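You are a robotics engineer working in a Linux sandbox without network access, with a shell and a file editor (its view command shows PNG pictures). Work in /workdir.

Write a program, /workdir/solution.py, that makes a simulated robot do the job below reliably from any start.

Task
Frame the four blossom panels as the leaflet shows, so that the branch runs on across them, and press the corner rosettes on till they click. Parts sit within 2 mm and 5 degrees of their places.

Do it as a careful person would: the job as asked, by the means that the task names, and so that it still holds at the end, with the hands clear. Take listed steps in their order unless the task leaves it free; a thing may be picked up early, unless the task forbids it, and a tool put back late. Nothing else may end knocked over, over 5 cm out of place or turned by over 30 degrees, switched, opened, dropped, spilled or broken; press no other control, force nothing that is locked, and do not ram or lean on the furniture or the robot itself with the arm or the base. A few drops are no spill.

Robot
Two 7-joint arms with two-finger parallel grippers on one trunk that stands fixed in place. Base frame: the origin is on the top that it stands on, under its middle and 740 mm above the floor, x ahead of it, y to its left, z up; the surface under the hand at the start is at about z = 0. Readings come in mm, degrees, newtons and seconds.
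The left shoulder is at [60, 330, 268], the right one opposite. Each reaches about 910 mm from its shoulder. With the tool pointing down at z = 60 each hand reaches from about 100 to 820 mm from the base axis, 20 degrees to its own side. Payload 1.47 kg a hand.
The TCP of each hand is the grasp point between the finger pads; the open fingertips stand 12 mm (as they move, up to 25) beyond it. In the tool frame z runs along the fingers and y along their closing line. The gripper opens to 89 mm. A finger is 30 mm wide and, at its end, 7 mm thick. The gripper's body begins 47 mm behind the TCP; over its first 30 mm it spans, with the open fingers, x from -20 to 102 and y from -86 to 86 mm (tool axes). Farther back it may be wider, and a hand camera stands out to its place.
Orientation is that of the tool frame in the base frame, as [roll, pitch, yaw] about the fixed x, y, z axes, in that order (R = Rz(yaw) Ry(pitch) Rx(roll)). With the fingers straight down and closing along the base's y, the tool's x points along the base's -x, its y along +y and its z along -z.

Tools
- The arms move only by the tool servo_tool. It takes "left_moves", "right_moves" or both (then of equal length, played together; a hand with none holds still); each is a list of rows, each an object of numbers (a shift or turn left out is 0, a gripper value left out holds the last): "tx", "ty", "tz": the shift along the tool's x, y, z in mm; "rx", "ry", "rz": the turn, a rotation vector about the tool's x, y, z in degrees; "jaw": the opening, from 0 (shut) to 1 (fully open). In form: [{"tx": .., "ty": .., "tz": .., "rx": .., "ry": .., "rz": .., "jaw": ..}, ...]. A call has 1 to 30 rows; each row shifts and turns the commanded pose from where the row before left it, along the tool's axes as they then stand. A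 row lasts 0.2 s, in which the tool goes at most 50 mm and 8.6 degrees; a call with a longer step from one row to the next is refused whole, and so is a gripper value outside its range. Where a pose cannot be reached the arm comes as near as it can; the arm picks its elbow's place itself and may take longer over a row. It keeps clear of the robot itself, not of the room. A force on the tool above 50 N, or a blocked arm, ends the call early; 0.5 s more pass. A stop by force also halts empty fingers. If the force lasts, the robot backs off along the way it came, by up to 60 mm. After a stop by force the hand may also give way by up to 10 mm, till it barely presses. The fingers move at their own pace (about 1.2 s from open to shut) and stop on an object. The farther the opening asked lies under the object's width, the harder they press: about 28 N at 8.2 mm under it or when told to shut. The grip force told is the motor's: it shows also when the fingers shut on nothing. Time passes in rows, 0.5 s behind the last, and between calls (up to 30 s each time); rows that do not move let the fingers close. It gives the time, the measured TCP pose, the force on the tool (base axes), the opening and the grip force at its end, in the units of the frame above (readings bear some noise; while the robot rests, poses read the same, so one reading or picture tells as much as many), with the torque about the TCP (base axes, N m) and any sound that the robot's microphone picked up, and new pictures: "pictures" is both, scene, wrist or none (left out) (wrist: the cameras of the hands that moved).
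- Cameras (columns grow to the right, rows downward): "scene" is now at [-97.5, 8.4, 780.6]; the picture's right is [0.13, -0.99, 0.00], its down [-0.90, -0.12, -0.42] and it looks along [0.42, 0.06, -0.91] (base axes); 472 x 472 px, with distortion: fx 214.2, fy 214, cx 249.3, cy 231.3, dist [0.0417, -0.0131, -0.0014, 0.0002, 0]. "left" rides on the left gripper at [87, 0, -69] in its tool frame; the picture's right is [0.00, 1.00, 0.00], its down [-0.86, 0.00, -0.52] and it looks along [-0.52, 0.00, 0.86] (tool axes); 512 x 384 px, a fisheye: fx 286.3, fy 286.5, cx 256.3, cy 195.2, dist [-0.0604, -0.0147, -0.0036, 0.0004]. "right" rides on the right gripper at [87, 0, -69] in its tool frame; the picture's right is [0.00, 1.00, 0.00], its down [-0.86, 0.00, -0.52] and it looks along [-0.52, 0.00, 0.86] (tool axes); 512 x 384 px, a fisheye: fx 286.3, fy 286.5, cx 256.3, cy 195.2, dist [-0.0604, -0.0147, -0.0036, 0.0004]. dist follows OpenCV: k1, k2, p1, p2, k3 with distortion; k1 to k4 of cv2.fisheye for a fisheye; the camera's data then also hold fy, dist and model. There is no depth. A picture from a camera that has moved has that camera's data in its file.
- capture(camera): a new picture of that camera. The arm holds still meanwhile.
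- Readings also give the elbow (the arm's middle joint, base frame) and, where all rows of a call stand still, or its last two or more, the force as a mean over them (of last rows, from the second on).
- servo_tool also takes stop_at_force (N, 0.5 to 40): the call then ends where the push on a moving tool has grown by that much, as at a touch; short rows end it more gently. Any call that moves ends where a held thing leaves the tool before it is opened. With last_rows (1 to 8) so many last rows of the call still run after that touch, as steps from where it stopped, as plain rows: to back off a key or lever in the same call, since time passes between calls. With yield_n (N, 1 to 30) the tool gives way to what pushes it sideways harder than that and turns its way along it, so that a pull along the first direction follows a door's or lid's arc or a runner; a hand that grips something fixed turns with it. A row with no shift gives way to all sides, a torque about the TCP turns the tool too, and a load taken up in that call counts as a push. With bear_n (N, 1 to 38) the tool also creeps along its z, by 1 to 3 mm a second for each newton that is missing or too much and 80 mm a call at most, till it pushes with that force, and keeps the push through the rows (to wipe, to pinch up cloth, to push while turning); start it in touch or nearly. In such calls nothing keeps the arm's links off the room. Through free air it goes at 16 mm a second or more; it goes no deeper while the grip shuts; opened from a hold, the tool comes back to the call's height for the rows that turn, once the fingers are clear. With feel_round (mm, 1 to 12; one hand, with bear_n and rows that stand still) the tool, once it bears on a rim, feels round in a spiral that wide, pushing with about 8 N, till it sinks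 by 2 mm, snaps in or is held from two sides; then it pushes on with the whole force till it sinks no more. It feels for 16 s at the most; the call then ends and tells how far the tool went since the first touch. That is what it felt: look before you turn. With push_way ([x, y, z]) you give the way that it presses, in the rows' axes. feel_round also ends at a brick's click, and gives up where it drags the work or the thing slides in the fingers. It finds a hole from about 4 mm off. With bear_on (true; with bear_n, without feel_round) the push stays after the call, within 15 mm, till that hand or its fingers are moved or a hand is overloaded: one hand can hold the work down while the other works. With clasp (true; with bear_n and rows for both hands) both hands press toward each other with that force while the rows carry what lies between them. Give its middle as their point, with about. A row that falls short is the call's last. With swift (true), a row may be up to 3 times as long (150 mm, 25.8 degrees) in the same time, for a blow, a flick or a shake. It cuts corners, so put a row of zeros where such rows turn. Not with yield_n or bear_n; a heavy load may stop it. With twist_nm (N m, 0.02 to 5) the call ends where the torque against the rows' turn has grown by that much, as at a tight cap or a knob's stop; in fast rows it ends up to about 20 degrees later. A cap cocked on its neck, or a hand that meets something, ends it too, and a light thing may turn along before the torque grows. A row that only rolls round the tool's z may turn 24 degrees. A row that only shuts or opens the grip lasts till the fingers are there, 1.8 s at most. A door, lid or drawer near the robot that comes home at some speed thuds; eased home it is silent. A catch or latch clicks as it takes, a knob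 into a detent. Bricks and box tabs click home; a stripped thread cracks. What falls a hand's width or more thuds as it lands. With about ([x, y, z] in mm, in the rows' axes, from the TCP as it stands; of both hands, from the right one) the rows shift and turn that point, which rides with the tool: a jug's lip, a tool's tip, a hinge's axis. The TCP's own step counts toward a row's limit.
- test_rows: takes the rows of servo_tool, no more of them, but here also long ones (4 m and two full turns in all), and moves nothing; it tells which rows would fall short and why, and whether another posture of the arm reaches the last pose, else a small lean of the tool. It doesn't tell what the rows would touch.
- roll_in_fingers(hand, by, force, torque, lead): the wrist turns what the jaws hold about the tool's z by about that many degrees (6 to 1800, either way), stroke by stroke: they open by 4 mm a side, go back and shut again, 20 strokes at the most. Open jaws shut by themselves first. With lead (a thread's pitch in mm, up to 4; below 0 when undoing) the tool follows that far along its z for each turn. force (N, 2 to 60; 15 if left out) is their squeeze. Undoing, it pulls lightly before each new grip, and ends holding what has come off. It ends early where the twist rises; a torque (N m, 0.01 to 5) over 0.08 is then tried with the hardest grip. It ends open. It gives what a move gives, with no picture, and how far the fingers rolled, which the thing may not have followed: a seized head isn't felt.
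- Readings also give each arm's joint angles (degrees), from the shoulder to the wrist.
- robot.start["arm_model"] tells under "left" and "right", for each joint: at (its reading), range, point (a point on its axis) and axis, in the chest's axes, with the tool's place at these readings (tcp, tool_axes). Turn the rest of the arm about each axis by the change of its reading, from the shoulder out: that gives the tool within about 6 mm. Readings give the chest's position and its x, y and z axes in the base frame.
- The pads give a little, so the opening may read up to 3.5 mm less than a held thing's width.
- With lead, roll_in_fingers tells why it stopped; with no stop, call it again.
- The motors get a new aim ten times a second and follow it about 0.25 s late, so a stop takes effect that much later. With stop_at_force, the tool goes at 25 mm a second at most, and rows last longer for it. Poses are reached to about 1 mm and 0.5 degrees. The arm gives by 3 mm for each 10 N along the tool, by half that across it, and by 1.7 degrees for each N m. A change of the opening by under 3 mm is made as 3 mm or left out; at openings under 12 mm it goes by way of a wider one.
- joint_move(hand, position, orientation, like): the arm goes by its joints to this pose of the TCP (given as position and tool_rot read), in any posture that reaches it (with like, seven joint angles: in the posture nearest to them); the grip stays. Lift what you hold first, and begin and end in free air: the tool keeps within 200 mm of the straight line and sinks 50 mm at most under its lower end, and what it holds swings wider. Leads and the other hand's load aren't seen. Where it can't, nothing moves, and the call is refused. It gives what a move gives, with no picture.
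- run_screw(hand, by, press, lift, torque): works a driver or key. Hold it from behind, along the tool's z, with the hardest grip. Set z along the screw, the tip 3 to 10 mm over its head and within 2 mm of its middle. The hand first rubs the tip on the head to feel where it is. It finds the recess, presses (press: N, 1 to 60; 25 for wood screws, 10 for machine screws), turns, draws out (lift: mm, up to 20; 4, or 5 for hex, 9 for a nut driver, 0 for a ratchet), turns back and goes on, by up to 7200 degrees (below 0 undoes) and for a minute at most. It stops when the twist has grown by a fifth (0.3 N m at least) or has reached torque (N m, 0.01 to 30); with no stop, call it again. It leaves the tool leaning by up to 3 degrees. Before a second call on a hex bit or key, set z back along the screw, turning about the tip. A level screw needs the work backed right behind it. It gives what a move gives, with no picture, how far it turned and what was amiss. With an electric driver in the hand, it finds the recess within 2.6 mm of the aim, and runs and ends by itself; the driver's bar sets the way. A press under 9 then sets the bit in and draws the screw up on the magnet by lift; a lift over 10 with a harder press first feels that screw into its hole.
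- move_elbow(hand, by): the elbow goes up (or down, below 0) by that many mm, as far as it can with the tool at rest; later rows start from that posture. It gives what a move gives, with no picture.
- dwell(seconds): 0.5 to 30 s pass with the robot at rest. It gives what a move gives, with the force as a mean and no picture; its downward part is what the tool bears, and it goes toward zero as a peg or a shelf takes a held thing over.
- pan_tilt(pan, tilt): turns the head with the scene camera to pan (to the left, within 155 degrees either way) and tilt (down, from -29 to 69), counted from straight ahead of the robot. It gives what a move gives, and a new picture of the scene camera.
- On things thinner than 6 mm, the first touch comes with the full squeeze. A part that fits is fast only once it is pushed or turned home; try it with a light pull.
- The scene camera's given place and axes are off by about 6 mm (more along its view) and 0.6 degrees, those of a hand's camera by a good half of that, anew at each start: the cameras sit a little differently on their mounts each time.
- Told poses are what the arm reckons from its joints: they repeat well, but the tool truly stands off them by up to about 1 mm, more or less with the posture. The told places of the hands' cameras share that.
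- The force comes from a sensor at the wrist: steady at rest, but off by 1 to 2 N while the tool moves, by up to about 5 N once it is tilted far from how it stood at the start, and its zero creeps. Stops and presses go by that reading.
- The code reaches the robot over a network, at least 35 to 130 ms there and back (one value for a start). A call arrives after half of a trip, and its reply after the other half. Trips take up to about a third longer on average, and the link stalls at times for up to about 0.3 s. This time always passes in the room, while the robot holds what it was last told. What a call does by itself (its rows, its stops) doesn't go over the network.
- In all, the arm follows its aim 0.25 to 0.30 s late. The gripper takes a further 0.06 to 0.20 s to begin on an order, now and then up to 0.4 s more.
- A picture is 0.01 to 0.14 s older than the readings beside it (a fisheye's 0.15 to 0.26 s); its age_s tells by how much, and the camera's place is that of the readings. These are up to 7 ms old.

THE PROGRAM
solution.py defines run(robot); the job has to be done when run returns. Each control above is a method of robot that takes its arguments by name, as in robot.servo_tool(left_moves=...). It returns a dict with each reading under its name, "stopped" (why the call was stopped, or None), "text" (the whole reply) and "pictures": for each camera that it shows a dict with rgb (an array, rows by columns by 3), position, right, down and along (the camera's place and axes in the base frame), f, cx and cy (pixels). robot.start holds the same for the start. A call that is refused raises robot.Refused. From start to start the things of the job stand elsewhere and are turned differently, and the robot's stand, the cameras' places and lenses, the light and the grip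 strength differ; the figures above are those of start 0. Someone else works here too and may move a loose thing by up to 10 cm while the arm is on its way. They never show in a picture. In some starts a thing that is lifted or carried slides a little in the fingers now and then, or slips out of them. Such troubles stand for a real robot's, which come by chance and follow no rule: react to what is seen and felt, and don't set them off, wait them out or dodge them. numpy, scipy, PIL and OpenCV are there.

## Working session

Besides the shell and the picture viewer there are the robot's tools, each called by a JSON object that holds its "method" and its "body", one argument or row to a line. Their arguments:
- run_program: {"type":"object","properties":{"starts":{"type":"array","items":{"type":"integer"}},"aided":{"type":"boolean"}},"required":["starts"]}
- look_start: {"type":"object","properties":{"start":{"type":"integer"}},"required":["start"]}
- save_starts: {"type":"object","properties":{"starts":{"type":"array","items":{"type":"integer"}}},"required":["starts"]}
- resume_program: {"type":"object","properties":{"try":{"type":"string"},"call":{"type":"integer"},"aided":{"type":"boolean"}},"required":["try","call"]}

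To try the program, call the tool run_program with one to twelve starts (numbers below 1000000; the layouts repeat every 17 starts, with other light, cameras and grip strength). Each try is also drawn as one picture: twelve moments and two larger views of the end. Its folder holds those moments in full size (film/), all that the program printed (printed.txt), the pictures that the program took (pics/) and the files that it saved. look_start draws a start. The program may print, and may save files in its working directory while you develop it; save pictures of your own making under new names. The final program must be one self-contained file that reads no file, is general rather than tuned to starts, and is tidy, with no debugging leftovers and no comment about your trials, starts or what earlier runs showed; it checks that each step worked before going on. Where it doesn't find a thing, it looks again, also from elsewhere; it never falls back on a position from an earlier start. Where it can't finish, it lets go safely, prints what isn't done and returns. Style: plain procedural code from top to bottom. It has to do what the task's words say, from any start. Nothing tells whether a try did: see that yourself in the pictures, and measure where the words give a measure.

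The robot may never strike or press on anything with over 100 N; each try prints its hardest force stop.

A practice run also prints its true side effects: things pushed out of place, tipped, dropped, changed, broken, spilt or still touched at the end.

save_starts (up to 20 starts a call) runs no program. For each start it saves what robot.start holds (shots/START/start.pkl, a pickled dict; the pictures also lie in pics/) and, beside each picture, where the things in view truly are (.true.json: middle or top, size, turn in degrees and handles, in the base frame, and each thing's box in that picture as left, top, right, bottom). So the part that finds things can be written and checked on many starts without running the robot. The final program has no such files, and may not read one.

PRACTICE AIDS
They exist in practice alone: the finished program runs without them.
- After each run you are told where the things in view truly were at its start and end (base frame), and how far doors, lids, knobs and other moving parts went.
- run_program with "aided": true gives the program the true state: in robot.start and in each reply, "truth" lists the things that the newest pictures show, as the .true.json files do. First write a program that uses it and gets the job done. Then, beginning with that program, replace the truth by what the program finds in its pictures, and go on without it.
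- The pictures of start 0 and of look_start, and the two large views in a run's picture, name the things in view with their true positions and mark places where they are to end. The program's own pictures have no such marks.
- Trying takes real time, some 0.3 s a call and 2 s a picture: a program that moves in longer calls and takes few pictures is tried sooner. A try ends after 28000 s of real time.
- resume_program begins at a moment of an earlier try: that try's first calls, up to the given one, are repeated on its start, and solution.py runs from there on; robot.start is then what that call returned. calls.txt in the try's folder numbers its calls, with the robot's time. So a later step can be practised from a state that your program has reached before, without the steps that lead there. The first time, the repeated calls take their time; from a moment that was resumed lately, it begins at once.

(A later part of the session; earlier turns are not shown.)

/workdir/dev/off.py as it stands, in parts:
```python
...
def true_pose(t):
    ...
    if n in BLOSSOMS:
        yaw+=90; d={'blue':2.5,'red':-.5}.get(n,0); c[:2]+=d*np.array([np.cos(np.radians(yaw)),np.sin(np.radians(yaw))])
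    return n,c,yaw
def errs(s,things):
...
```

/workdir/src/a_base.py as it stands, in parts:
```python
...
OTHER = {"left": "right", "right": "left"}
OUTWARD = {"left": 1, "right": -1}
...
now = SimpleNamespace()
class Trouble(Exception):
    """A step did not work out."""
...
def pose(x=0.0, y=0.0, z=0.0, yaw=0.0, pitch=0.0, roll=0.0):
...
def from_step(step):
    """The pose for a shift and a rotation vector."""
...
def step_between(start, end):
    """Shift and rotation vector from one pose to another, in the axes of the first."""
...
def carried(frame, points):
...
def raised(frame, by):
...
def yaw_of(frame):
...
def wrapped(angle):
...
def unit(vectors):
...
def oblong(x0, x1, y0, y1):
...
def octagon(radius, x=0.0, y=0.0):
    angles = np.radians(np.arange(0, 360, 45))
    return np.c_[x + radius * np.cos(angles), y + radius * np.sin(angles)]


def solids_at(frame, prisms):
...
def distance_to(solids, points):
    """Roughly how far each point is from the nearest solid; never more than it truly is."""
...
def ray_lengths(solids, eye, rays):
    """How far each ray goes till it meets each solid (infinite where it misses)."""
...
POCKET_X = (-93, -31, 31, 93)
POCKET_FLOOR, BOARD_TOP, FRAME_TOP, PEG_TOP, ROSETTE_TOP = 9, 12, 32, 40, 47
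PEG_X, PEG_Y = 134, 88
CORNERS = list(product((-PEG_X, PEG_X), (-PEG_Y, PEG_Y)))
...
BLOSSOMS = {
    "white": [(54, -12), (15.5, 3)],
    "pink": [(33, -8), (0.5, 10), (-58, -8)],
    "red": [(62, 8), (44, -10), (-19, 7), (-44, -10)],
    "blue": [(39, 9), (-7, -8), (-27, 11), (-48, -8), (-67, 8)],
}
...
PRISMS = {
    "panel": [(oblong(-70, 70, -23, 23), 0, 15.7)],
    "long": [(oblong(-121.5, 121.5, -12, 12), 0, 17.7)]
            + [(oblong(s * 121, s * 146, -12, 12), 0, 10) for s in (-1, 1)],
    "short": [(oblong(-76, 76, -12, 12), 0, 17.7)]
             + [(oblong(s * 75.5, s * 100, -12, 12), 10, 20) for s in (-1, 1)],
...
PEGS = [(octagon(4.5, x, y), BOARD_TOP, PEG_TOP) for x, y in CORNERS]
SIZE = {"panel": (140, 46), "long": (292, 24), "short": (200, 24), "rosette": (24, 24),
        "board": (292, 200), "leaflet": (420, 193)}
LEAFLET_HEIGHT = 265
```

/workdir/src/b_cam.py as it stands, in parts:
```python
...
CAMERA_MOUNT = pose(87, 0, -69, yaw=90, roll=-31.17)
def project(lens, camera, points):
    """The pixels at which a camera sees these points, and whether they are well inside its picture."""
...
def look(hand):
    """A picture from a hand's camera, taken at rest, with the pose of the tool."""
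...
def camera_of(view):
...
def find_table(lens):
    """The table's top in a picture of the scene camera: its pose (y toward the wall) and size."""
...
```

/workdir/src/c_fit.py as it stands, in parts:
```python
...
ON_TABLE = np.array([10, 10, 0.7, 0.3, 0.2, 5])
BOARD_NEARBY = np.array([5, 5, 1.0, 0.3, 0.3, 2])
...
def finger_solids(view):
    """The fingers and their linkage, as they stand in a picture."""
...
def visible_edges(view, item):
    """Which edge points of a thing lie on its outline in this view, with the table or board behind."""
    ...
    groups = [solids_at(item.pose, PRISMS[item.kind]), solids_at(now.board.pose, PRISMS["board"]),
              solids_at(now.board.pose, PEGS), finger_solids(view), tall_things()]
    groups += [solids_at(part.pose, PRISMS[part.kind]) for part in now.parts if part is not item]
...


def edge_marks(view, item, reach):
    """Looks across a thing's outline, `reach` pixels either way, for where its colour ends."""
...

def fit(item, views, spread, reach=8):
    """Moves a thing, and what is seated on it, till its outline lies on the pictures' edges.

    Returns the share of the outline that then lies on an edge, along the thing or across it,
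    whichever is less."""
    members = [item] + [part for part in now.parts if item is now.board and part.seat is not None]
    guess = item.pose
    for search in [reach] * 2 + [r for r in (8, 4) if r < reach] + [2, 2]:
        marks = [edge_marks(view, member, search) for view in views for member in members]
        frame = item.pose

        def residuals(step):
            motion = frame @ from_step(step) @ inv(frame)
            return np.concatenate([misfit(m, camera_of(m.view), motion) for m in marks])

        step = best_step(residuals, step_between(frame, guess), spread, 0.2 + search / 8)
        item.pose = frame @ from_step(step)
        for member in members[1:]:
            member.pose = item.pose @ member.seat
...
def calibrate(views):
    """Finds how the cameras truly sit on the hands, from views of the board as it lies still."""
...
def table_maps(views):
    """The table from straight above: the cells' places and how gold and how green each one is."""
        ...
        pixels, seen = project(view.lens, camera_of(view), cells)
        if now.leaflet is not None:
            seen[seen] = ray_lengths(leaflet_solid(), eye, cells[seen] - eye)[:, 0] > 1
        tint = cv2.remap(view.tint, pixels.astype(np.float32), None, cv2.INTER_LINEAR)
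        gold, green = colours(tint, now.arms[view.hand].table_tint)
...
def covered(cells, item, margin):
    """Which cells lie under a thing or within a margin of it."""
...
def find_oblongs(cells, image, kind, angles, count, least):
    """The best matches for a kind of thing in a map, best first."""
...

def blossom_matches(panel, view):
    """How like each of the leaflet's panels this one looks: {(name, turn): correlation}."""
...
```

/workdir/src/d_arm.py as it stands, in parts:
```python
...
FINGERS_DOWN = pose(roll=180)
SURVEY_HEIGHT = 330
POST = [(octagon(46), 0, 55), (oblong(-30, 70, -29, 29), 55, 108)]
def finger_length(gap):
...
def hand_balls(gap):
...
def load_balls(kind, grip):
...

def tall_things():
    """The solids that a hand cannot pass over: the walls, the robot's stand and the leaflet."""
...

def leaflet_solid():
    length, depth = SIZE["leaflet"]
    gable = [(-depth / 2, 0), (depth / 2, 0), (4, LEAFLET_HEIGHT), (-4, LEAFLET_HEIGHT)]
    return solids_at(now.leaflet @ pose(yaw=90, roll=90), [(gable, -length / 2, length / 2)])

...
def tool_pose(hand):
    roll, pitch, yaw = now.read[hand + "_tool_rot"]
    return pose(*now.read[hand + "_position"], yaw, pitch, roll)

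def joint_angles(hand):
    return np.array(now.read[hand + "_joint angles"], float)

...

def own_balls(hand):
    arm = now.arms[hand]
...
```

View /workdir/dev/a.png

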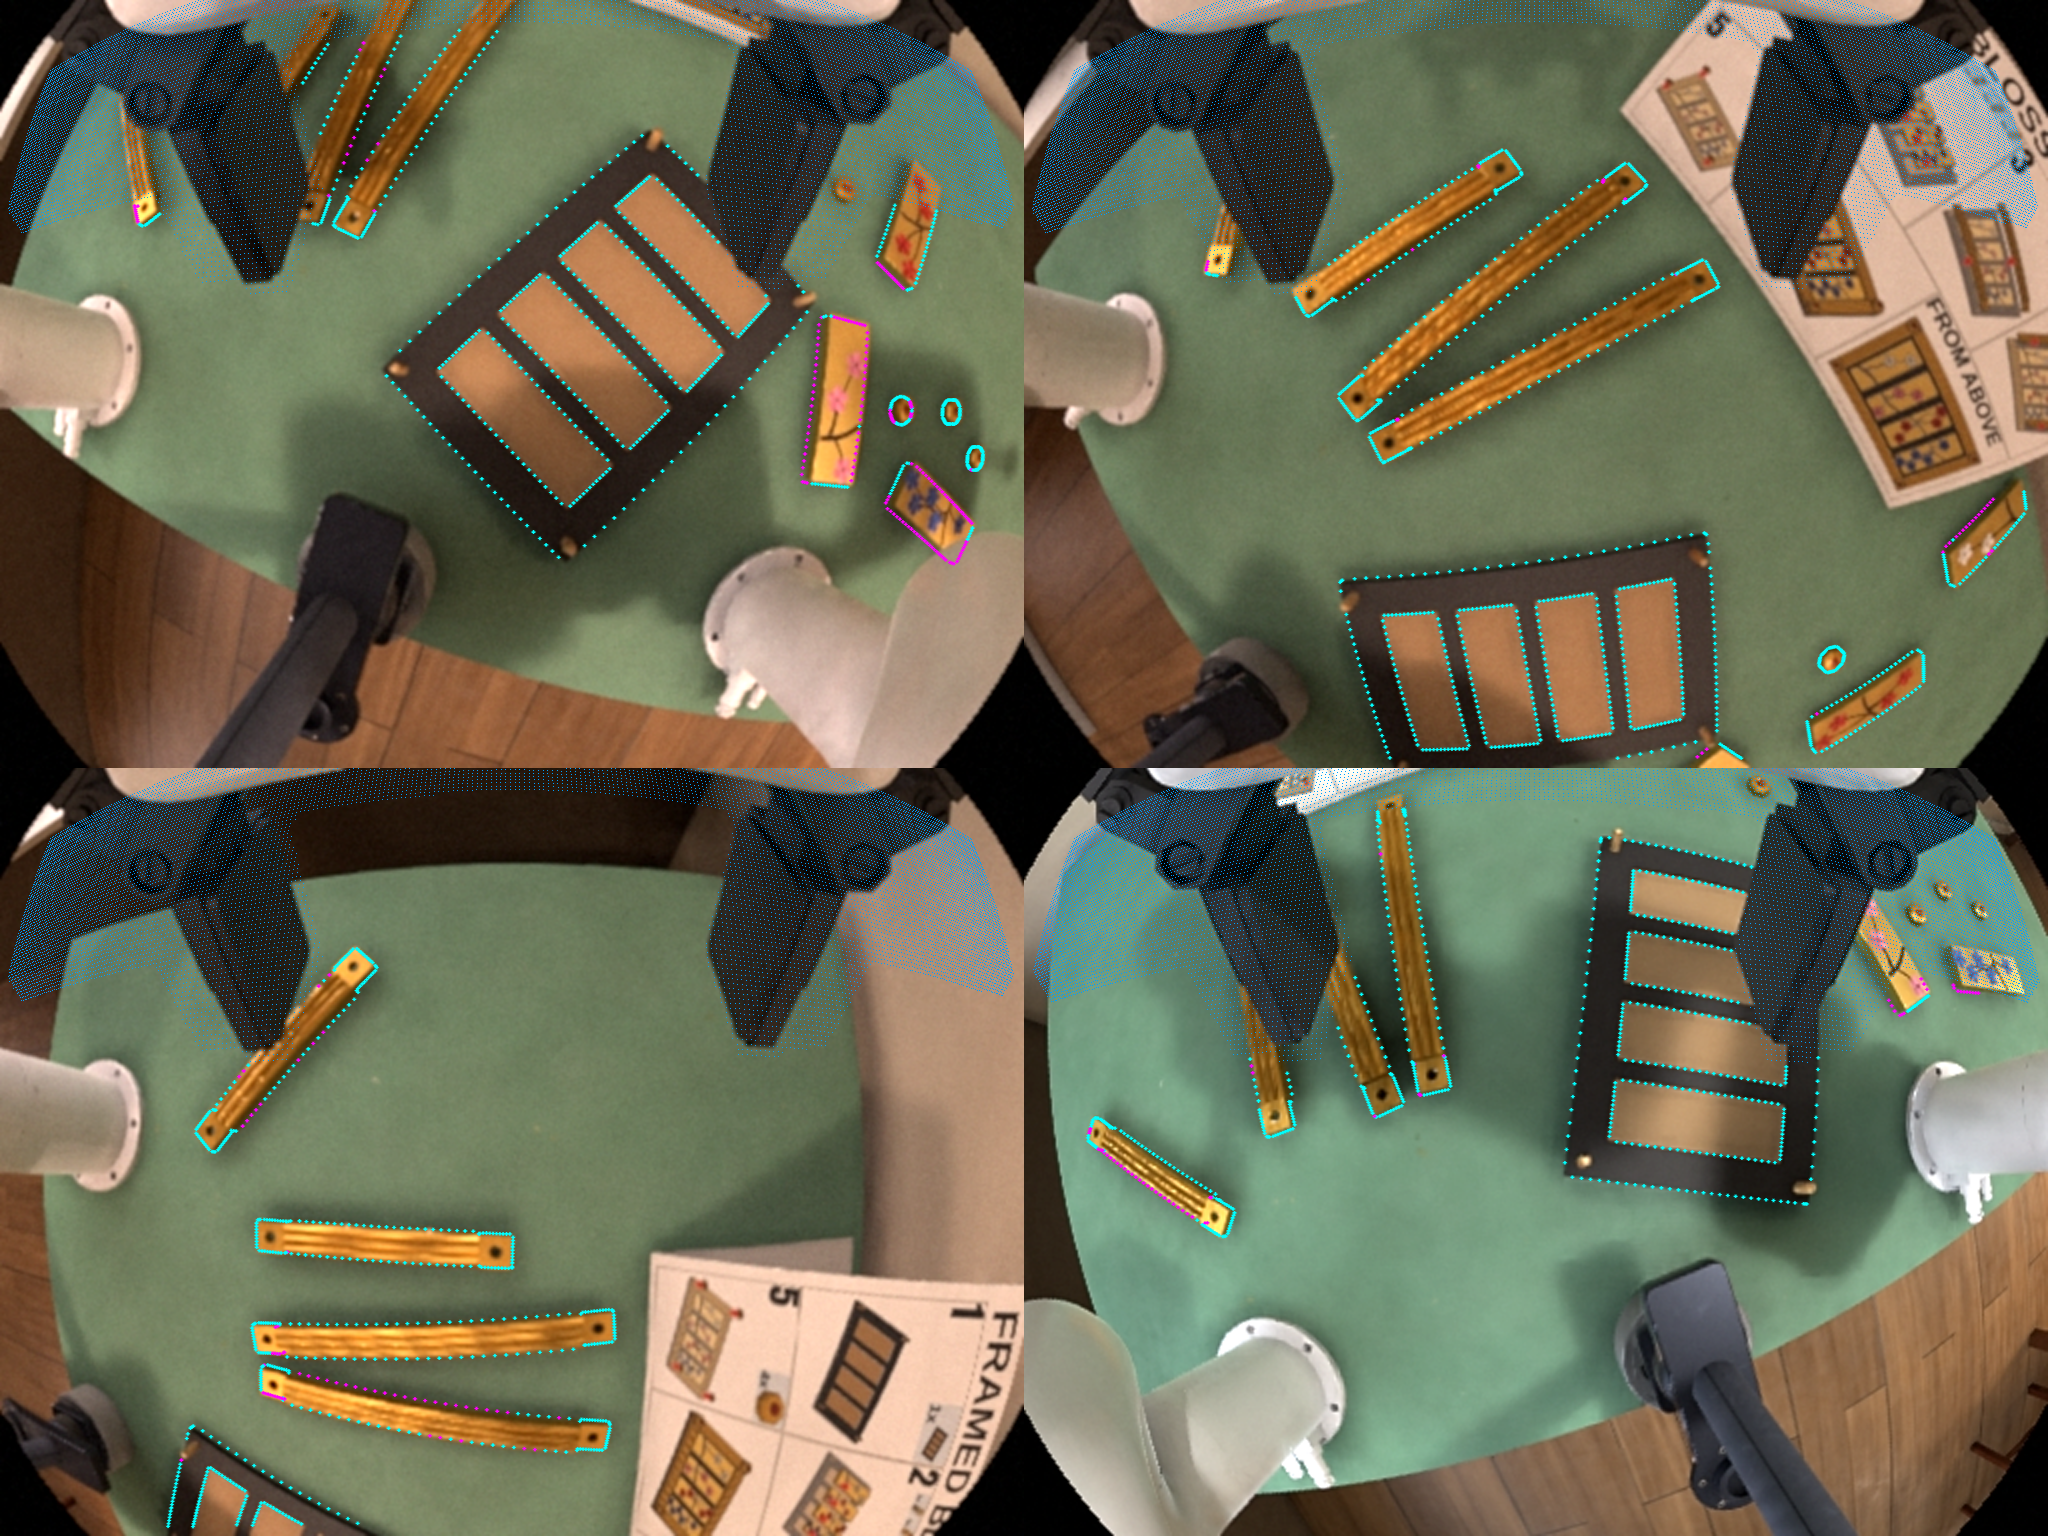

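```bash
cd /workdir; python3 - <<'E'
s=open('src/a_base.py').read()
s=s.replace('''    angles = np.radians(np.arange(0, 360, 45))
''','''    """An octagon with flats toward x and y; the radius is that of its corners."""
    angles = np.radians(np.arange(22.5, 360, 45))
''')
open('src/a_base.py','w').write(s)

s=open('src/d_arm.py').read()
a=s.index('def tall_things'); b=s.index('def leaflet_solid')
s=s[:a]+'''def room_solids():
    """The walls round the table and the robot's own stand."""
    x, y = np.array(now.table_size) / 2
    walls = [oblong(-3000, 3000, y, 3000)] + [oblong(s * (x + 250), s * 3000, -3000, 3000) for s in (-1, 1)]
    solids = [solids_at(now.table, [(wall, -1000, 2000) for wall in walls]), solids_at(np.eye(4), POST),
              solids_at(pose(4, pitch=-7.5), [(octagon(28), 100, 900)])]
    solids += [solids_at(pose(*arm.foot), [(octagon(68), 0, 13), (octagon(51), 0, 320)]) for arm in now.arms.values()]
    return np.vstack(solids)


'''+s[b:]
s=s.replace('def leaflet_solid():','def leaflet_solid(frame):').replace('solids_at(now.leaflet @ pose(yaw=90, roll=90)','solids_at(frame @ pose(yaw=90, roll=90)').replace('tall_things()','now.tall')
s=s.replace('''def own_balls(hand):''','''def lower(hand, by, force):
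    """Lowers the tool gently till it has gone this far or meets this force. Tells which it was."""
    arm = now.arms[hand]
    start = arm.aim
    servo(hand, rows_for(start, line(start, raised(start, -by), max(1.5, by / 29))), stop_at_force=force)
    stopped = now.read["stopped"]
    arm.aim = raised(start, tool_pose(hand)[2, 3] - start[2, 3] if stopped else -by)
    if stopped and "as was asked" not in stopped:
        raise Trouble(stopped)
    return bool(stopped)


def rise_to(hand, height):
    arm = now.arms[hand]
    if height > arm.aim[2, 3]:
        move(hand, raised(arm.aim, height - arm.aim[2, 3]), 15 if arm.load else 35)


def own_balls(hand):''')
open('src/d_arm.py','w').write(s)

s=open('src/c_fit.py').read()
s=s.replace('tall_things()','now.tall')
s=s.replace('''        if now.leaflet is not None:
            seen[seen] = ray_lengths(leaflet_solid(), eye, cells[seen] - eye)[:, 0] > 1
''','''        if now.leaflet is not None:
            seen[seen] = ray_lengths(now.leaflet, eye, cells[seen] - eye)[:, 0] > 1
''')
s=s.replace('''def fit(item, views, spread, reach=8):
    """Moves a thing, and what is seated on it, till its outline lies on the pictures' edges.

    Returns''','''def fit(item, views, spread, reach=8, axes=None):
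    """Moves a thing, and what is seated on it, till its outline lies on the pictures' edges.

    The spread holds in the thing's own frame, or in `axes` if that is given. Returns''')
s=s.replace('''    guess = item.pose
    for search in [reach]''','''    guess = item.pose if axes is None else axes
    pivot = inv(item.pose) @ guess
    for search in [reach]''').replace('''        frame = item.pose

        def residuals(step):
            motion''','''        frame = item.pose @ pivot

        def residuals(step):
            motion''').replace("item.pose = frame @ from_step(step)\n","item.pose = frame @ from_step(step) @ inv(pivot)\n")
a=s.index('def blossom_matches')
s=s[:a]+'''def blossom_matches(panel, views):
    """How like each of the leaflet's panels this one looks: {(name, turn): correlation}."""
    spots = np.array([(x, y, 17) for x in range(-68, 69, 2) for y in range(-20, 21, 2)], float)
    points, matches = carried(panel.pose, spots), dict.fromkeys(product(BLOSSOMS, (0, 180)), 0.0)
    for view in views:
        eye = camera_of(view)[:3, 3]
        pixels, seen = project(view.lens, camera_of(view), points)
        seen &= ray_lengths(np.vstack([finger_solids(view), now.tall]), eye, points - eye).min(1) > 1
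        if seen.mean() < 0.3:
            continue
        blueness = map_coordinates(view.tint[..., 1], pixels[seen].T[::-1], order=1)
        for name, turn in matches:
            middles = np.cos(np.radians(turn)) * np.array(BLOSSOMS[name])
            petals = norm(spots[seen, None, :2] - middles, axis=2).min(1) < 10
            matches[name, turn] += unit(petals - petals.mean()) @ unit(blueness - blueness.mean()) / len(views)
    return matches


def name_panel(panel, views):
    """Names a panel by its blossoms and turns its frame the way the leaflet has it."""
    matches = blossom_matches(panel, views)
    panel.name, turn = max(matches, key=matches.get)
    panel.pose = panel.pose @ pose(yaw=turn)
    return matches[panel.name, turn]


def views_of(item, views, count):
    """The views that show a thing best."""
    middle = item.pose[:3, 3]

    def merit(view):
        return visible_edges(view, item)[0].sum() / norm(camera_of(view)[:3, 3] - middle) ** 2

    near = [view for view in views if project(view.lens, camera_of(view), middle)[1]]
    return sorted(near, key=merit, reverse=True)[:count]


def fit_loose(part, views, reach):
    """Fits a part that lies on the table; for a rosette it tries several turns of its corners."""
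    if part.kind != "rosette":
        return fit(part, views, ON_TABLE, reach)
    results, guess = [], part.pose
    for turn in (0, 15, -15):
        part.pose = guess @ pose(yaw=turn)
        quality = fit(part, views, ON_TABLE * [1, 1, 1, 1, 1, 10], reach)
        shifts = np.concatenate([edge_marks(view, part, 2).shift for view in views])
        results.append((np.sum(np.exp(-(shifts / 0.7) ** 2)) / max(len(shifts), 8), quality, part.pose))
    _, quality, found = max(results, key=lambda result: result[0])
    part.pose = found @ pose(yaw=45 * round(wrapped(yaw_of(guess) - yaw_of(found)) / 45))
    return quality


def find_board(views):
    """Finds the board and the leaflet."""
    cells, _, green = table_maps(views)
    boards = find_oblongs(cells, 1 - green, "board", range(0, 180, 2), 1, 0.6)
    if not boards:
        raise Trouble("the board is not to be seen")
    if now.leaflet is None:
        green[covered(cells, boards[0], 8)] = 1
        leaflets = find_oblongs(cells, 1 - green, "leaflet", range(-30, 31), 1, 0.35)
        if not leaflets:
            raise Trouble("the leaflet is not to be seen")
        now.leaflet = leaflet_solid(leaflets[0].pose)
        now.tall = np.vstack([now.tall, now.leaflet])
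    upward = now.table[:3, 1] if now.board is None else now.board.pose[:3, 1]
    now.board = boards[0]
    if now.board.pose[:3, 1] @ upward < 0:
        now.board.pose = now.board.pose @ pose(yaw=180)
    now.parts = [part for part in now.parts if part.seat is not None]
    for part in now.parts:
        part.pose = now.board.pose @ part.seat
    fit(now.board, views_of(now.board, views, 3), ON_TABLE)


def find_parts(views):
    """Lists the parts that lie loose."""
    cells, gold, _ = table_maps(views)
    now.parts = [part for part in now.parts if part.seat is not None]
    for kind in ("long", "panel", "short", "rosette"):
        for part in now.parts:
            gold[covered(cells, part, 4)] = 0
        missing = COUNT[kind] - len(seated(kind))
        if missing:
            now.parts += find_oblongs(cells, gold, kind, [0] if kind == "rosette" else range(0, 180, 2), missing, 0.45)
    for part in now.parts:
        best = views_of(part, views, 3)
        if part.seat is None and best:
            fit_loose(part, best[:2], 6)
            if part.kind == "panel":
                name_panel(part, best)


def seated(kind):
    return [part for part in now.parts if part.kind == kind and part.seat is not None]
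'''
open('src/c_fit.py','w').write(s)
s=open('src/a_base.py').read()
s=s.replace('LEAFLET_HEIGHT = 265','LEAFLET_HEIGHT = 265\n\n# The parts in the leaflet\'s order, and how many there are of each.\nCOUNT = {"panel": 4, "long": 2, "short": 2, "rosette": 4}')
open('src/a_base.py','w').write(s)
E
cat > src/e_plan.py <<'E'


# ---------------------------------------------------------------- planning a transfer

HOVER = 55
GRIP_HEIGHT = {"panel": 6.5, "long": 11, "short": 11, "rosette": 2}
# Where along a part to grip it so that the camera sees its near end; the best place first.
SIGHTED_SHIFTS = {"panel": (0, 12, -10), "long": (50, 62), "short": (8, 22), "rosette": (0,)}
OTHER_SHIFTS = {"panel": (30, -30, 48, -48), "long": (20, -20, -60, 95), "short": (-25, 45, -55, 60), "rosette": ()}
PEG_PLAY = 0.6


def free_seats(part):
    """The poses on the board in which this part may still go."""
    if part.kind == "panel":
        seats = [pose(POCKET_X[list(BLOSSOMS).index(part.name)], 0, POCKET_FLOOR, 90)]
    elif part.kind == "long":
        seats = [pose(0, s * (PEG_Y + PEG_PLAY), BOARD_TOP, yaw) for s in (-1, 1) for yaw in (0, 180)]
    elif part.kind == "short":
        seats = [pose(s * (PEG_X + PEG_PLAY), 0, BOARD_TOP, yaw) for s in (-1, 1) for yaw in (90, 270)]
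    else:
        seats = [pose(x, y, FRAME_TOP, yaw) for x, y in CORNERS for yaw in np.arange(22.5, 360, 45)]
    return [seat for seat in seats if all(norm(seat[:2, 3] - done.seat[:2, 3]) > 5 for done in seated(part.kind))]


def grasps(kind, awkward):
    """Tool poses in a part's frame, each with a cost. Awkward ones will do only to move it aside."""
    shifts = SIGHTED_SHIFTS[kind] + (OTHER_SHIFTS[kind] if awkward else ())
    leans = (0, 15, 30) + ((-12, 42, 52) if awkward else ())
    for turn, shift, lean in product(range(0, 360, 45 if kind == "rosette" else 180), shifts, leans):
        low_corner = 15 * abs(np.sin(np.radians(lean)))
        ahead = shift + (np.clip(lean / 2.5, -11, 11) if kind == "rosette" else 0)
        tips = pose(yaw=turn) @ pose(ahead, 0, GRIP_HEIGHT[kind] + low_corner, pitch=-lean) @ FINGERS_DOWN
        cost = abs(lean) / (6 if kind == "rosette" else 10) + abs(shift - shifts[0]) / 30
        yield tips @ pose(z=-finger_length(SIZE[kind][1])), cost


def strain(hand, tools):
    """How hard these tool poses are for an arm; infinite where they are plainly out of its reach."""
    wrist = tools[..., :3, 3] - 247 * tools[..., :3, 2] - [*now.arms[hand].foot, 268]
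    radius = norm(wrist[..., :2], axis=-1)
    turn = wrapped(np.degrees(np.arctan2(tools[..., 1, 0], tools[..., 0, 0]) - np.arctan2(wrist[..., 1], wrist[..., 0])))
    possible = (radius > 190) & (norm(wrist, axis=-1) < 740) & (abs(turn) < 168)
    return np.where(possible, ((radius - 450) / 230) ** 4 + (turn / 150) ** 4, np.inf)


def low_things(but):
    """The board and the parts, with room for flutes and blossoms."""
    solids = [solids_at(now.board.pose, PRISMS["board"] + PEGS)]
    solids += [solids_at(part.pose, [(outline, low, high + 2.5) for outline, low, high in PRISMS[part.kind]])
               for part in now.parts if part is not but]
    return np.vstack(solids)


def opening_for(part, tool):
    """How far to open to take a part with the tool at this pose; None where there is no room."""
    things = low_things(part)
    for gap, margin in ((SIZE[part.kind][1] + 15, 3), (SIZE[part.kind][1] + 8, 1)):
        tip = finger_length(gap)
        fingers = [(x, side * (gap / 2 + radius), tip - back, radius) for x in (-11.5, -4, 4, 11.5)
                   for side in (-1, 1) for back, radius in ((3, 3.5), (11, 3.5), (25, 7))]
        body = balls_at(tool, hand_balls(gap)[hand_balls(gap)[:, 2] < -40])
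        balls = np.vstack([balls_at(tool, np.array(fingers)), body])
        if (distance_to(things, balls[:, :3]) - balls[:, 3]).min() > margin and (body[:, 2] - body[:, 3]).min() > 15:
            return gap
    return None


def hover_over(target):
    return pose(z=HOVER + 3 - target[2, 3]) @ target


def rehearse(hand, part, grasp, gap, target):
    """Goes through a transfer in the model and asks the robot. Returns the stage that fails, if any."""
    empty = hand_balls(gap)
    loaded = np.vstack([empty, load_balls(part.kind, inv(grasp))])
    over_part, at_part = raised(part.pose, HOVER) @ grasp, part.pose @ grasp
    over_target, at_target = hover_over(target) @ grasp, target @ grasp
    if clearance(hand, [over_part, at_part], empty) < 4:
        return "take"
    if clearance(hand, [over_target, at_target], loaded) < 4:
        return "put"
    park(OTHER[hand])
    legs, joints, start = [], joint_angles(hand), now.arms[hand].aim
    for stage, over, at, balls in (("take", over_part, at_part, empty), ("put", over_target, at_target, loaded)):
        way = find_way(hand, joints, start, over, balls)
        dip = line(over, at) + line(at, over)
        track = way and joints_along(hand, way[1], dip)
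        if not track or clearance(hand, dip, empty, track) < 0:
            return stage
        legs, joints, start = legs + way[0] + [line(over, at), line(at, over)], track[-1], over
        if not in_reach(hand, legs):
            return stage
    return None


def plan_transfer(part, targets, costs, awkward):
    """The easiest way that works to bring a part to one of these poses; None if there is none."""
    takes, table = [], []
    for (grasp, cost), hand in product(list(grasps(part.kind, awkward)), HANDS):
        cost += strain(hand, part.pose @ grasp) + 0.5 * now.arms[hand].parked
        gap = opening_for(part, part.pose @ grasp) if np.isfinite(cost) else None
        if gap:
            takes.append((hand, grasp, gap))
            table.append(cost + (gap < SIZE[part.kind][1] + 10) + costs + strain(hand, targets @ grasp))
    table = np.array(table)
    for _ in range(150):
        if not np.isfinite(table).any():
            break
        take, index = np.unravel_index(table.argmin(), table.shape)
        hand, grasp, gap = takes[take]
        failed = rehearse(hand, part, grasp, gap, targets[index])
        if failed is None:
            return SimpleNamespace(hand=hand, grasp=grasp, gap=gap, index=index, target=targets[index])
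        table[take, index if failed == "put" else slice(None)] = np.inf
        table[take] += 0.1
    return None


def free_spots(part):
    """Level poses on the table at which a part would lie well clear of everything else."""
    length, width = SIZE[part.kind]
    x, y = np.array(now.table_size) / 2 - 60
    places = np.array([now.table @ pose(*at) for at in product(np.arange(-x, x, 35), np.arange(-y, y, 35))])
    spots = (places[:, None] @ [pose(yaw=yaw) for yaw in range(0, 45 if part.kind == "rosette" else 360, 30)]).reshape(-1, 4, 4)
    things = low_things(part)
    for along in np.linspace(-1, 1, length // 30 + 1) * (length - width) / 2:
        points = (spots @ [along, 0, 8, 1])[:, :3]
        on_top = (abs(carried(inv(now.table), points)[:, :2]) < (x, y)).all(1)
        spots = spots[on_top & (distance_to(things, points * [1, 1, 0] + [0, 0, 11]) > width / 2 + 28)
                      & (distance_to(now.tall, points) > width / 2 + 75)]
    return spots


def plan_relay(part):
    """A transfer to a free spot from which the part is easy to bring to its seat."""
    spots, seats = free_spots(part), now.board.pose @ np.array(free_seats(part))
    onward = np.full(len(spots), np.inf)
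    for (grasp, cost), hand in product(list(grasps(part.kind, False)), HANDS):
        balls = hand_balls(SIZE[part.kind][1] + 15)
        tools = [tool for tool in seats @ grasp if np.isfinite(strain(hand, tool)) and clearance(hand, [tool], balls) >= 4]
        if tools:
            onward = np.minimum(onward, cost + strain(hand, np.array(tools)).min() + 2 * strain(hand, spots @ grasp))
    return plan_transfer(part, spots, onward + norm(spots[:, :2, 3] - part.pose[:2, 3], axis=1) / 400, True)
E
cat > src/f_job.py <<'E'


# ---------------------------------------------------------------- handling the parts

# How far a held part may have slid, in the tool's axes at the fingertips.
IN_FINGERS = np.array([6, 0.6, 3, 0.4, 5, 0.4])
# How far a part may be from its seat once it is let go.
NEAR_SEAT = np.array([1.5, 1.5, 4, 2, 2, 1])
# How high above its seat a part first meets the pocket's rim or the pegs' tips.
ENTRY = {"panel": 3, "long": 28, "short": 18, "rosette": 8}
# Tries beside the measured place: along the tool's x and across it.
SEARCH = [(0, 0), (0, 0), (1, 0), (-1, 0), (0, 0.9), (0, -0.9), (0, 0), (2.2, 0), (-2.2, 0), (0, 0)]


def underside(part, frame):
    """The corners of a part's underside, if it were at this pose."""
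    length, width = SIZE[part.kind]
    return carried(frame, [(x * length / 2, y * width / 2, 0) for x in (-1, 1) for y in (-1, 1)])


def lowest_fingertip(tool, gap):
    return carried(tool, [(x, 0, finger_length(gap)) for x in (-15, 15)])[:, 2].min()


def holds(hand):
    load = now.arms[hand].load
    return load is not None and abs(finger_gap(hand) - SIZE[load.kind][1]) < 4


def see_held(hand, reach):
    """Measures how the part sits in the fingers. Returns the view."""
    arm, view = now.arms[hand], look(hand)
    part = arm.load
    if not holds(hand):
        raise Trouble(f"the {part.kind} has slipped out of the fingers")
    tips = view.tool @ pose(z=finger_length(view.gap) - 4)
    spread = IN_FINGERS * ([0.5, 1, 0.4, 1, 0.3, 1] if part.kind == "rosette" else 1)
    for search in (reach, 30):
        part.pose = view.tool @ arm.grip
        if fit(part, [view], spread, search, tips) > 0.5:
            arm.grip = inv(view.tool) @ part.pose
            return view
    part.pose = view.tool @ arm.grip
    raise Trouble(f"the {part.kind} does not sit in the fingers as it should")


def see_board(view, reach):
    before = now.board.pose
    if fit(now.board, [view], BOARD_NEARBY, reach) < 0.4:
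        now.board.pose = before
        raise Trouble("the board is not where it was")


def take(part, plan):
    """Picks a part up. Returns False, with nothing touched, if it lies otherwise than planned for."""
    hand, arm = plan.hand, now.arms[plan.hand]
    planned, name = part.pose, part.name
    set_gap(hand, plan.gap)
    if not travel(hand, raised(part.pose, HOVER) @ plan.grasp):
        raise Trouble(f"no way to the {part.kind}")
    view = look(hand)
    if fit_loose(part, [view], 10) < 0.5 or part.kind == "panel" and name_panel(part, [view]) < 0.3:
        raise Trouble(f"the {part.kind} is not where it was")
    change = step_between(planned, part.pose)
    if part.name != name or norm(change[:2]) > 5 or abs(change[5]) > 6:
        return False
    move(hand, raised(part.pose, HOVER - 15) @ plan.grasp)
    lower(hand, HOVER - 15, 6)
    if tool_pose(hand)[2, 3] > (part.pose @ plan.grasp)[2, 3] + 2.5:
        raise Trouble(f"the fingers met something above the {part.kind}")
    set_gap(hand, 0)
    slid = step_between(part.pose @ plan.grasp, tool_pose(hand))
    arm.load, arm.grip = part, inv(plan.grasp @ from_step(slid * [1, 0, 1, 0, 1, 0]))
    if not holds(hand):
        raise Trouble(f"the fingers missed the {part.kind}")
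    rise_to(hand, arm.aim[2, 3] + HOVER)
    see_held(hand, 10)
    return True


def let_go(hand, extra):
    """Opens the fingers by a little and draws them straight up."""
    arm = now.arms[hand]
    arm.load.pose = tool_pose(hand) @ arm.grip
    set_gap(hand, SIZE[arm.load.kind][1] + extra)
    arm.load = None
    rise_to(hand, arm.aim[2, 3] + HOVER + 10)


def set_down(hand, spot):
    """Lays the held part on the table."""
    arm, part = now.arms[hand], now.arms[hand].load
    if not travel(hand, hover_over(spot) @ inv(arm.grip)):
        raise Trouble(f"no way to lay the {part.kind} down")
    move(hand, raised(spot, 25) @ inv(arm.grip), 15)
    lower(hand, 29, 4)
    let_go(hand, 12)
    part.pose = pose(*part.pose[:2, 3], yaw=yaw_of(part.pose))


def line_up(hand, goal):
    """Brings the held part to a pose as exactly as the joints allow."""
    arm = now.arms[hand]
    tool = goal @ inv(arm.grip)
    move(hand, tool, 10)
    for _ in range(4):
        miss = underside(arm.load, tool_pose(hand) @ arm.grip) - underside(arm.load, goal)
        if abs(miss[:, :2]).max() < 0.55:
            break
        move(hand, arm.aim @ from_step(0.6 * step_between(tool_pose(hand), tool)))


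def off_seat(part, seat):
    """How far a part's corners are from their places: the most sideways, and the most upward."""
    miss = underside(part, inv(now.board.pose @ seat) @ part.pose) - underside(part, np.eye(4))
    return abs(miss[:, :2]).max(), miss[:, 2].max()


def slide_onto_pegs(hand, seat):
    """Lowers a moulding till the fingers are just above the panels.

    On the way it is drawn outward against the pegs, so that the corner laps do not catch."""
    arm = now.arms[hand]
    if lower(hand, ENTRY[arm.load.kind] + 3 - 12.5, 8):
        return
    outward = now.board.pose[:3, :2] @ unit(seat[:2, 3])
    move(hand, pose(*1.3 * outward) @ arm.aim)
    lower(hand, lowest_fingertip(tool_pose(hand), finger_gap(hand)) - 28, 8)


def insert(hand, seat):
    """Brings the held part over its seat and lets it in, trying again where it catches."""
    arm, part = now.arms[hand], now.arms[hand].load
    if not travel(hand, hover_over(now.board.pose @ seat) @ inv(arm.grip)):
        raise Trouble(f"no way to the {part.kind}'s seat")
    see_board(see_held(hand, 10), 12)
    above = raised(seat, ENTRY[part.kind] + 3)
    move(hand, now.board.pose @ raised(above, 2) @ inv(arm.grip), 12)
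    for along, across in SEARCH:
        see_board(see_held(hand, 6), 6)
        aside = unit(arm.aim[:3, :2].T * [1, 1, 0]).T @ (along, across)
        line_up(hand, pose(*aside) @ now.board.pose @ above)
        if part.kind in ("long", "short"):
            slide_onto_pegs(hand, seat)
        else:
            lower(hand, ENTRY[part.kind] + 3 + (2.5 if part.kind == "panel" else -1), 7)
        see_board(see_held(hand, 6), 6)
        sideways, upward = off_seat(part, seat)
        if sideways < 2.5 and upward < {"panel": 1.5, "long": 14, "short": 8, "rosette": 5.5}[part.kind]:
            let_go(hand, 7)
            return
        rise_to(hand, (now.board.pose @ raised(above, 2) @ inv(arm.grip))[2, 3])
    raise Trouble(f"the {part.kind} will not go in")


def press(point, force):
    """Presses on a point of the board with shut fingers. Returns the height reached and what was heard."""
    tips = now.board.pose @ pose(*point)
    options = [(hand, pose(*tips[:3, 3], yaw=yaw) @ FINGERS_DOWN @ pose(z=-finger_length(0)))
               for hand in HANDS for yaw in [yaw_of(now.arms[hand].aim), *range(0, 360, 30)]]
    options.sort(key=lambda o: strain(*o) + norm(step_between(now.arms[o[0]].aim, o[1])) / 150)
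    for hand, tool in options:
        if np.isfinite(strain(hand, tool)) and clearance(hand, [tool], hand_balls(0)) > 4:
            park(OTHER[hand])
            set_gap(hand, 0)
            if travel(hand, raised(tool, 25)) and in_reach(hand, [[tool]]):
                break
    else:
        raise Trouble("no way to press there")
    move(hand, raised(tool, 12))
    lower(hand, 26, force)
    height, heard = tool_pose(hand)[2, 3] + point[2] - tool[2, 3], now.read.get("heard") or ""
    rise_to(hand, tool[2, 3] + 40)
    return height, heard


def check_seat(hand, part, seat):
    """Looks whether a part that has been let go lies in its seat."""
    view = look(hand)
    part.pose = now.board.pose @ seat
    see_board(view, 8)
    part.pose = now.board.pose @ seat
    quality = fit(part, [view], NEAR_SEAT, 8)
    sideways, upward = off_seat(part, seat)
    return quality > 0.4 and sideways < 2 and upward < 2.5


def fit_part(part, plan, seat):
    """Puts the held part into its seat and makes sure of it."""
    insert(plan.hand, seat)
    if part.kind == "rosette":
        height, heard = press((*seat[:2, 3], ROSETTE_TOP), 33)
        if "snap" not in str(heard):
            raise Trouble("the rosette did not click")
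    elif not check_seat(plan.hand, part, seat):
        raise Trouble(f"the {part.kind} does not lie in its seat")
    part.seat, part.pose = seat, now.board.pose @ seat


def advance(kind):
    """Brings one part of this kind to its seat or, if no hand can do that, to a handier spot."""
    for hand in HANDS:
        if not now.arms[hand].parked:
            raise_elbow(hand)
    loose = [part for part in now.parts if part.kind == kind and part.seat is None and free_seats(part)]
    loose.sort(key=lambda part: min(norm(part.pose[:2, 3] - arm.aim[:2, 3]) for arm in now.arms.values()))
    for part in loose:
        seats = free_seats(part)
        plan = plan_transfer(part, now.board.pose @ np.array(seats), 0, False)
        if plan:
            if take(part, plan):
                fit_part(part, plan, seats[plan.index])
            return
    for part in loose:
        plan = plan_relay(part)
        if plan:
            if take(part, plan):
                set_down(plan.hand, plan.target)
            return
    raise Trouble(f"no {kind} found that a hand can take")


def free_hands():
    """Lays down what is held, on a free spot if there is a way to one, and lifts the hands clear."""
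    for hand, arm in now.arms.items():
        if holds(hand):
            rise_to(hand, (hover_over(arm.aim @ arm.grip) @ inv(arm.grip))[2, 3])
            spots = free_spots(arm.load)
            tools = spots @ inv(arm.grip)
            order = np.argsort(strain(hand, tools) + norm(tools[:, :3] - arm.aim[:3], axis=(1, 2)) / 200)
            for spot in spots[order[:40]]:
                if travel(hand, hover_over(spot) @ inv(arm.grip)):
                    set_down(hand, spot)
                    break
            else:
                lower(hand, HOVER + 5, 4)
                let_go(hand, 8)
        arm.load = None
        rise_to(hand, 100)


# ---------------------------------------------------------------- the job

def survey(shift):
    """Pictures of the whole table from above, taken all round each arm's foot."""
    views = []
    for hand in sorted(HANDS, key=lambda hand: now.arms[hand].parked):
        park(OTHER[hand])
        set_gap(hand, 89)
        out = OUTWARD[hand]
        for bearing in (-70, -35, 0, 35, 70):
            for radius in (400 + 3 * shift, 270):
                if travel(hand, from_polar(hand, [radius, out * (bearing + shift), SURVEY_HEIGHT, -out * 90, -28, 0])):
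                    views.append(look(hand))
                    break
    return views


def board_views():
    """Close pictures of the board with each camera, the wrist turned three ways."""
    views = []
    for hand in HANDS[::-1]:
        park(OTHER[hand])
        radius, bearing = to_polar(hand, now.board.pose)[:2]
        for turn in (-110, 0, 110):
            for nearer, height in ((0, 130), (60, 200), (120, 260)):
                tool = from_polar(hand, [np.clip(radius - nearer, 290, 620), bearing, height, turn, 0, 0])
                if travel(hand, tool):
                    views.append(look(hand))
                    break
    return views


def set_up(robot):
    now.robot, now.read = robot, robot.start
    now.leaflet, now.board, now.parts = None, None, []
    now.arms = {hand: set_up_arm(hand) for hand in HANDS}
    now.table, now.table_size = find_table(robot.start["pictures"]["scene"])
    now.tall = room_solids()


def run(robot):
    set_up(robot)
    for hand in HANDS:
        rise_to(hand, SURVEY_HEIGHT)
    views = survey(0)
    find_board(views)
    calibrate(views + board_views())
    find_parts(views)
    troubles = 0
    for kind, count in COUNT.items():
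        while len(seated(kind)) < count:
            try:
                advance(kind)
            except Trouble as trouble:
                print("Trouble:", trouble)
                troubles += 1
                if troubles > 3:
                    return
                free_hands()
                views = survey((0, 12, -12)[troubles % 3])
                find_board(views)
                find_parts(views)
    for hand in HANDS:
        park(hand)
E
cat > src/z_dev.py <<'E'


# ======================= development logging (not part of the final program)
import pickle, time, traceback, copy
_V, _LOG = [], []
def _say(*a):
    _LOG.append('%5.0f v%d ' % (now.read['clock'], len(_V) - 1) + ' '.join(str(x) for x in a))
def _r(x, n=1): return np.round(np.asarray(x, float), n).tolist()
def _wrap(name, after):
    f = globals()[name]
    def g(*a, **k):
        out = f(*a, **k); after(out, *a, **k); return out
    globals()[name] = g
def _state():
    return dict(board=now.board and now.board.pose.copy(), parts=[copy.copy(p) for p in now.parts], tall=now.tall, mounts={h: a.mount for h, a in now.arms.items()},
                grips={h: (a.grip, a.load and [p is a.load for p in now.parts].index(True)) for h, a in now.arms.items()})
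_wrap('look', lambda v, h: _V.append(dict(hand=h, lens=v.lens, tool=v.tool, gap=v.gap, state=_state(), clock=now.read['clock'])))
_fit = fit
def fit(item, views, spread, reach=8, axes=None):
    p = item.pose; q = _fit(item, views, spread, reach, axes)
    if len(views) == 1: _say('   fit', item.name, 'q%.2f' % q, _r(step_between(p, item.pose)))
    return q
_wrap('calibrate', lambda o, v: _say('mounts', len(v), [_r(step_between(CAMERA_MOUNT, now.arms[h].mount), 2) for h in HANDS]))
_wrap('find_parts', lambda o, v: _say('parts', [(p.name, *_r(p.pose[:3, 3], 0), round(yaw_of(p.pose))) for p in now.parts if p.seat is None]))
_wrap('plan_transfer', lambda p, part, t, c, awk: _say('PLAN', part.name, _r(part.pose[:2, 3], 0), 'relay' if awk else 'direct', p and (p.hand, 'gap', p.gap, 'pick', _r(to_polar(p.hand, part.pose @ p.grasp)[:5], 0), 'put', _r(to_polar(p.hand, p.target @ p.grasp)[:5], 0))))
_wrap('off_seat', lambda o, part, seat: _say('  off_seat', part.name, _r(o), _r(step_between(now.board.pose @ seat, part.pose))))
_wrap('line_up', lambda o, h, goal: _say('  line_up', _r(step_between(goal, tool_pose(h) @ now.arms[h].grip), 2)))
_wrap('lower', lambda o, h, by, force: _say('  lower', _r(by), o, now.read[h + '_position'], 'F', now.read[h + '_ft_force'], now.read.get('heard', '')))
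_wrap('press', lambda o, *a: _say('  press', o))
_wrap('fit_part', lambda o, part, *a: _say('DONE', part.name))
_wrap('name_panel', lambda o, p, v: len(v) == 1 and _say('   name', p.name, _r(o, 2)))
_wrap('servo', lambda o, h, rows, **k: (now.read['stopped'] and 'as was asked' not in now.read['stopped'] or now.read.get('heard')) and _say('  !!', h, now.read['stopped'], now.read.get('heard')))
_wrap('travel', lambda o, h, g: o or _say('  no travel', h, _r(to_polar(h, g), 0)))
_T = Trouble.__init__
def _ti(self, *a): _T(self, *a); _say('TROUBLE', *a)
Trouble.__init__ = _ti
_run = run
def run(robot):
    t = time.process_time()
    try: _run(robot)
    except Exception: _say(traceback.format_exc()); print(traceback.format_exc()[-700:])
    _say('END cpu %.0f' % (time.process_time() - t), {k: len(seated(k)) for k in COUNT}); print(_LOG[-1])
    open('log.txt', 'w').write('\n'.join(_LOG) + '\n')
    pickle.dump(dict(start=robot.start, views=_V), open('views.pkl', 'wb'))
E
cat > build.sh <<'E'
#!/bin/sh
cd /workdir
cat src/a_base.py src/b_cam.py src/c_fit.py src/d_arm.py src/e_plan.py src/f_job.py > solution.py
[ "$1" = final ] || cat src/z_dev.py >> solution.py
python3 -c "import ast;ast.parse(open('solution.py').read())"
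E
chmod +x build.sh; ./build.sh final
sed -i "s/yaw+=90; d=/yaw+=90; d=/; s/    return n,c,yaw/    return n,c,yaw+22.5*(n=='rosette')/" dev/off.py
cat > dev/t.py <<'E'
from off import *
class R:
    Refused=Exception
    def test_rows(s,**k): return dict(text='ok')
for d in sorted(glob.glob('runs/01[12]_*')):
    V=load(d); s=int(d.split('start')[1]); now.parts=[]
    find_board(V); calibrate(V); find_parts(V)
    print(s,errs(s,[now.board]+now.parts).replace(' q0.00',''))
    now.robot=R(); now.read=dict(now.read)
    for h in HANDS:
        for b,r in ((70,270),(40,260),(15,260),(0,260)):
            g=from_polar(h,[r,OUTWARD[h]*b,330,0,0,0])
            if clearance(h,[g],hand_balls(89))>20: break
        q=np.array([-b,-41,0,135,0,86,0.]); q=joints_along(h,q,line(arm_at(h,q)[0],g))[-1]
        now.read[h+'_joint angles']=q; now.read[h+'_position']=g[:3,3]; now.read[h+'_tool_rot']=Rotation.from_matrix(g[:3,:3]).as_euler('xyz',degrees=True)
        now.arms[h].aim=g; now.arms[h].parked=True
    for kind in COUNT:
        todo=[p for p in now.parts if p.kind==kind]
        for p in todo:
            for n in range(3):
                t=time.time(); seats=free_seats(p)
                plan=plan_transfer(p,now.board.pose@np.array(seats),0,False); how='direct'
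                if not plan: plan=plan_relay(p); how='relay'
                if not plan: print('    NO PLAN',p.name,p.pose[:2,3]); break
                a,b=to_polar(plan.hand,p.pose@plan.grasp),to_polar(plan.hand,plan.target@plan.grasp)
                if how=='relay' or abs(a[4])>5 or time.time()-t>2: print('    ',p.name,p.pose[:2,3].round(),how,plan.hand,plan.gap,a[:5].round(),b[:5].round(),round(time.time()-t,1))
                p.pose=plan.target
                if how=='direct': p.seat=seats[plan.index]; break
E
python3 dev/t.py
```

```text
1 boar 0.6/0 | long 1.2/0 | long 0.7/-0 | red 0.5/1 | whit 1.1/0 | pink 1.0/-1 | blue 0.7/-1 | shor 0.7/1 | shor 0.8/-0 | rose 1.7/1 | rose 0.3/2 | rose 0.7/2 | rose 0.5/17
     rosette [124.  34.] direct right 39 [369.  80.  30.  54. -15.] [391.  62.  62.  50. -15.] 0.1
     rosette [ 219. -339.] direct left 39 [687. -77.  32. -59. -30.] [360.  -7.  63. -60. -30.] 1.1
10 boar 1.3/0 | long 1.6/-0 | long 0.9/0 | red 1.6/0 | pink 2.1/-1 | whit 1.2/1 | blue 1.5/1 | shor 1.9/0 | shor 1.9/0 | rose 2.4/2 | rose 2.1/1 | rose 1.4/16 | rose 2.3/-6
     white [ 202. -308.] direct right 61 [ 150.   10.   33. -161.  -15.] [700.  48.  42.  82. -15.] 0.9
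     blue [238. 323.] direct right 61 [683.  75.  34.  -2. -15.] [519.  53.  42.  77. -15.] 0.3
     short [727. 482.] direct left 39 [686.  13.  39. -39. -15.] [504. -12.  51. -38. -15.] 0.2
     rosette [ 431. -236.] direct right 39 [382.  14.  30.  47. -15.] [734.  42.  62.  21. -15.] 1.9
4 boar 0.5/0 | long 0.9/0 | long 0.7/-0 | red 1.6/0 | whit 3.2/-0 | pink 2.3/-0 | blue 2.7/1 | shor 0.4/-0 | shor 1.5/0 | rose 0.9/7 | rose 0.4/11 | rose 1.2/2 | rose 1.7/-3
     pink [ 167. -243.] relay left 61 [541. -79.  34.  -7. -30.] [563. -75.  34.  15. -30.] 3.6
     blue [  88. -540.] direct right 61 [217. -83.  33. 141. -15.] [306.  65.  42.  25. -15.] 0.3
     rosette [ 134. -411.] relay right 39 [111. -50.  31. 110. -42.] [521.  55.  31. -10. -42.] 0.8
11 boar 0.8/0 | long 0.6/-0 | long 1.0/0 | red 1.5/-0 | whit 0.1/-0 | pink 1.2/-0 | blue 0.3/-0 | shor 0.7/0 | shor 1.0/-0 | rose 0.7/-6 | rose 0.4/-6 | rose 1.2/-3 | rose 1.1/4
     pink [ 101. -190.] direct right 61 [152.  70.  35. 125. -30.] [419.  52.  43. -54. -30.] 2.0
     blue [ 197. -328.] direct right 61 [ 152.    3.   34. -159.  -15.] [348.  36.  42. 142. -15.] 0.7
     short [138. 351.] relay left 39 [ 120.   47.   41. -140.  -30.] [373.  28.  40. -58. -30.] 0.2
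     rosette [ 530. -289.] direct right 39 [472.   5.  31. 106. -15.] [561.  50.  62.  15. -15.] 0.1
14 boar 0.5/0 | long 0.3/-0 | long 0.2/0 | red 1.8/0 | whit 1.9/0 | pink 0.6/-1 | blue 1.6/-0 | shor 1.0/0 | shor 1.0/-1 | rose 0.9/18 | rose 1.1/2 | rose 2.6/8 | rose 2.5/6
    NO PLAN short [761.92 498.66]
     rosette [ 75. -52.] direct left 39 [ 384.  -88.   32. -145.  -30.] [370. -42.  63.  46. -30.] 0.1
6 boar 1.2/0 | long 2.0/-0 | long 1.9/-0 | whit 2.4/-0 | red 1.2/-0 | pink 1.0/0 | blue 2.0/-0 | shor 0.9/0 | shor 1.2/-0 | rose 1.9/21 | rose 1.6/10 | rose 1.1/-22 | rose 1.8/20
7 boar 0.5/-0 | long 0.7/0 | long 1.0/0 | red 0.9/-1 | pink 2.3/0 | whit 2.3/1 | blue 1.2/0 | shor 0.7/1 | shor 0.5/-0 | rose 0.8/3 | rose 1.4/-0 | rose 0.5/4 | rose 1.0/-14
     pink [ 251. -320.] relay right 61 [196.   3.  33.   7.  12.] [352.  -5.  32.   6.  12.] 1.8
     white [ 670. -325.] relay right 61 [581.   1.  30. -10.   0.] [524.  -7.  30.  97.   0.] 0.3
     blue [ 188. -491.] direct right 61 [210. -53.  33. 129. -15.] [ 317.   34.   42. -151.  -15.] 0.3
     short [357. 235.] relay left 39 [320. -17.  37.  15.   0.] [415. -25.  36. -64.   0.] 0.4
     short [436. 161.] relay left 39 [415. -25.  36. -64.   0.] [415. -25.  36. -64.   0.] 0.6
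     short [436. 161.] relay left 39 [415. -25.  36. -64.   0.] [415. -25.  36. -64.   0.] 0.6
     rosette [ 270. -402.] direct right 39 [223. -19.  31. 109. -15.] [ 199.   85.   62. -135.  -15.] 0.9
```

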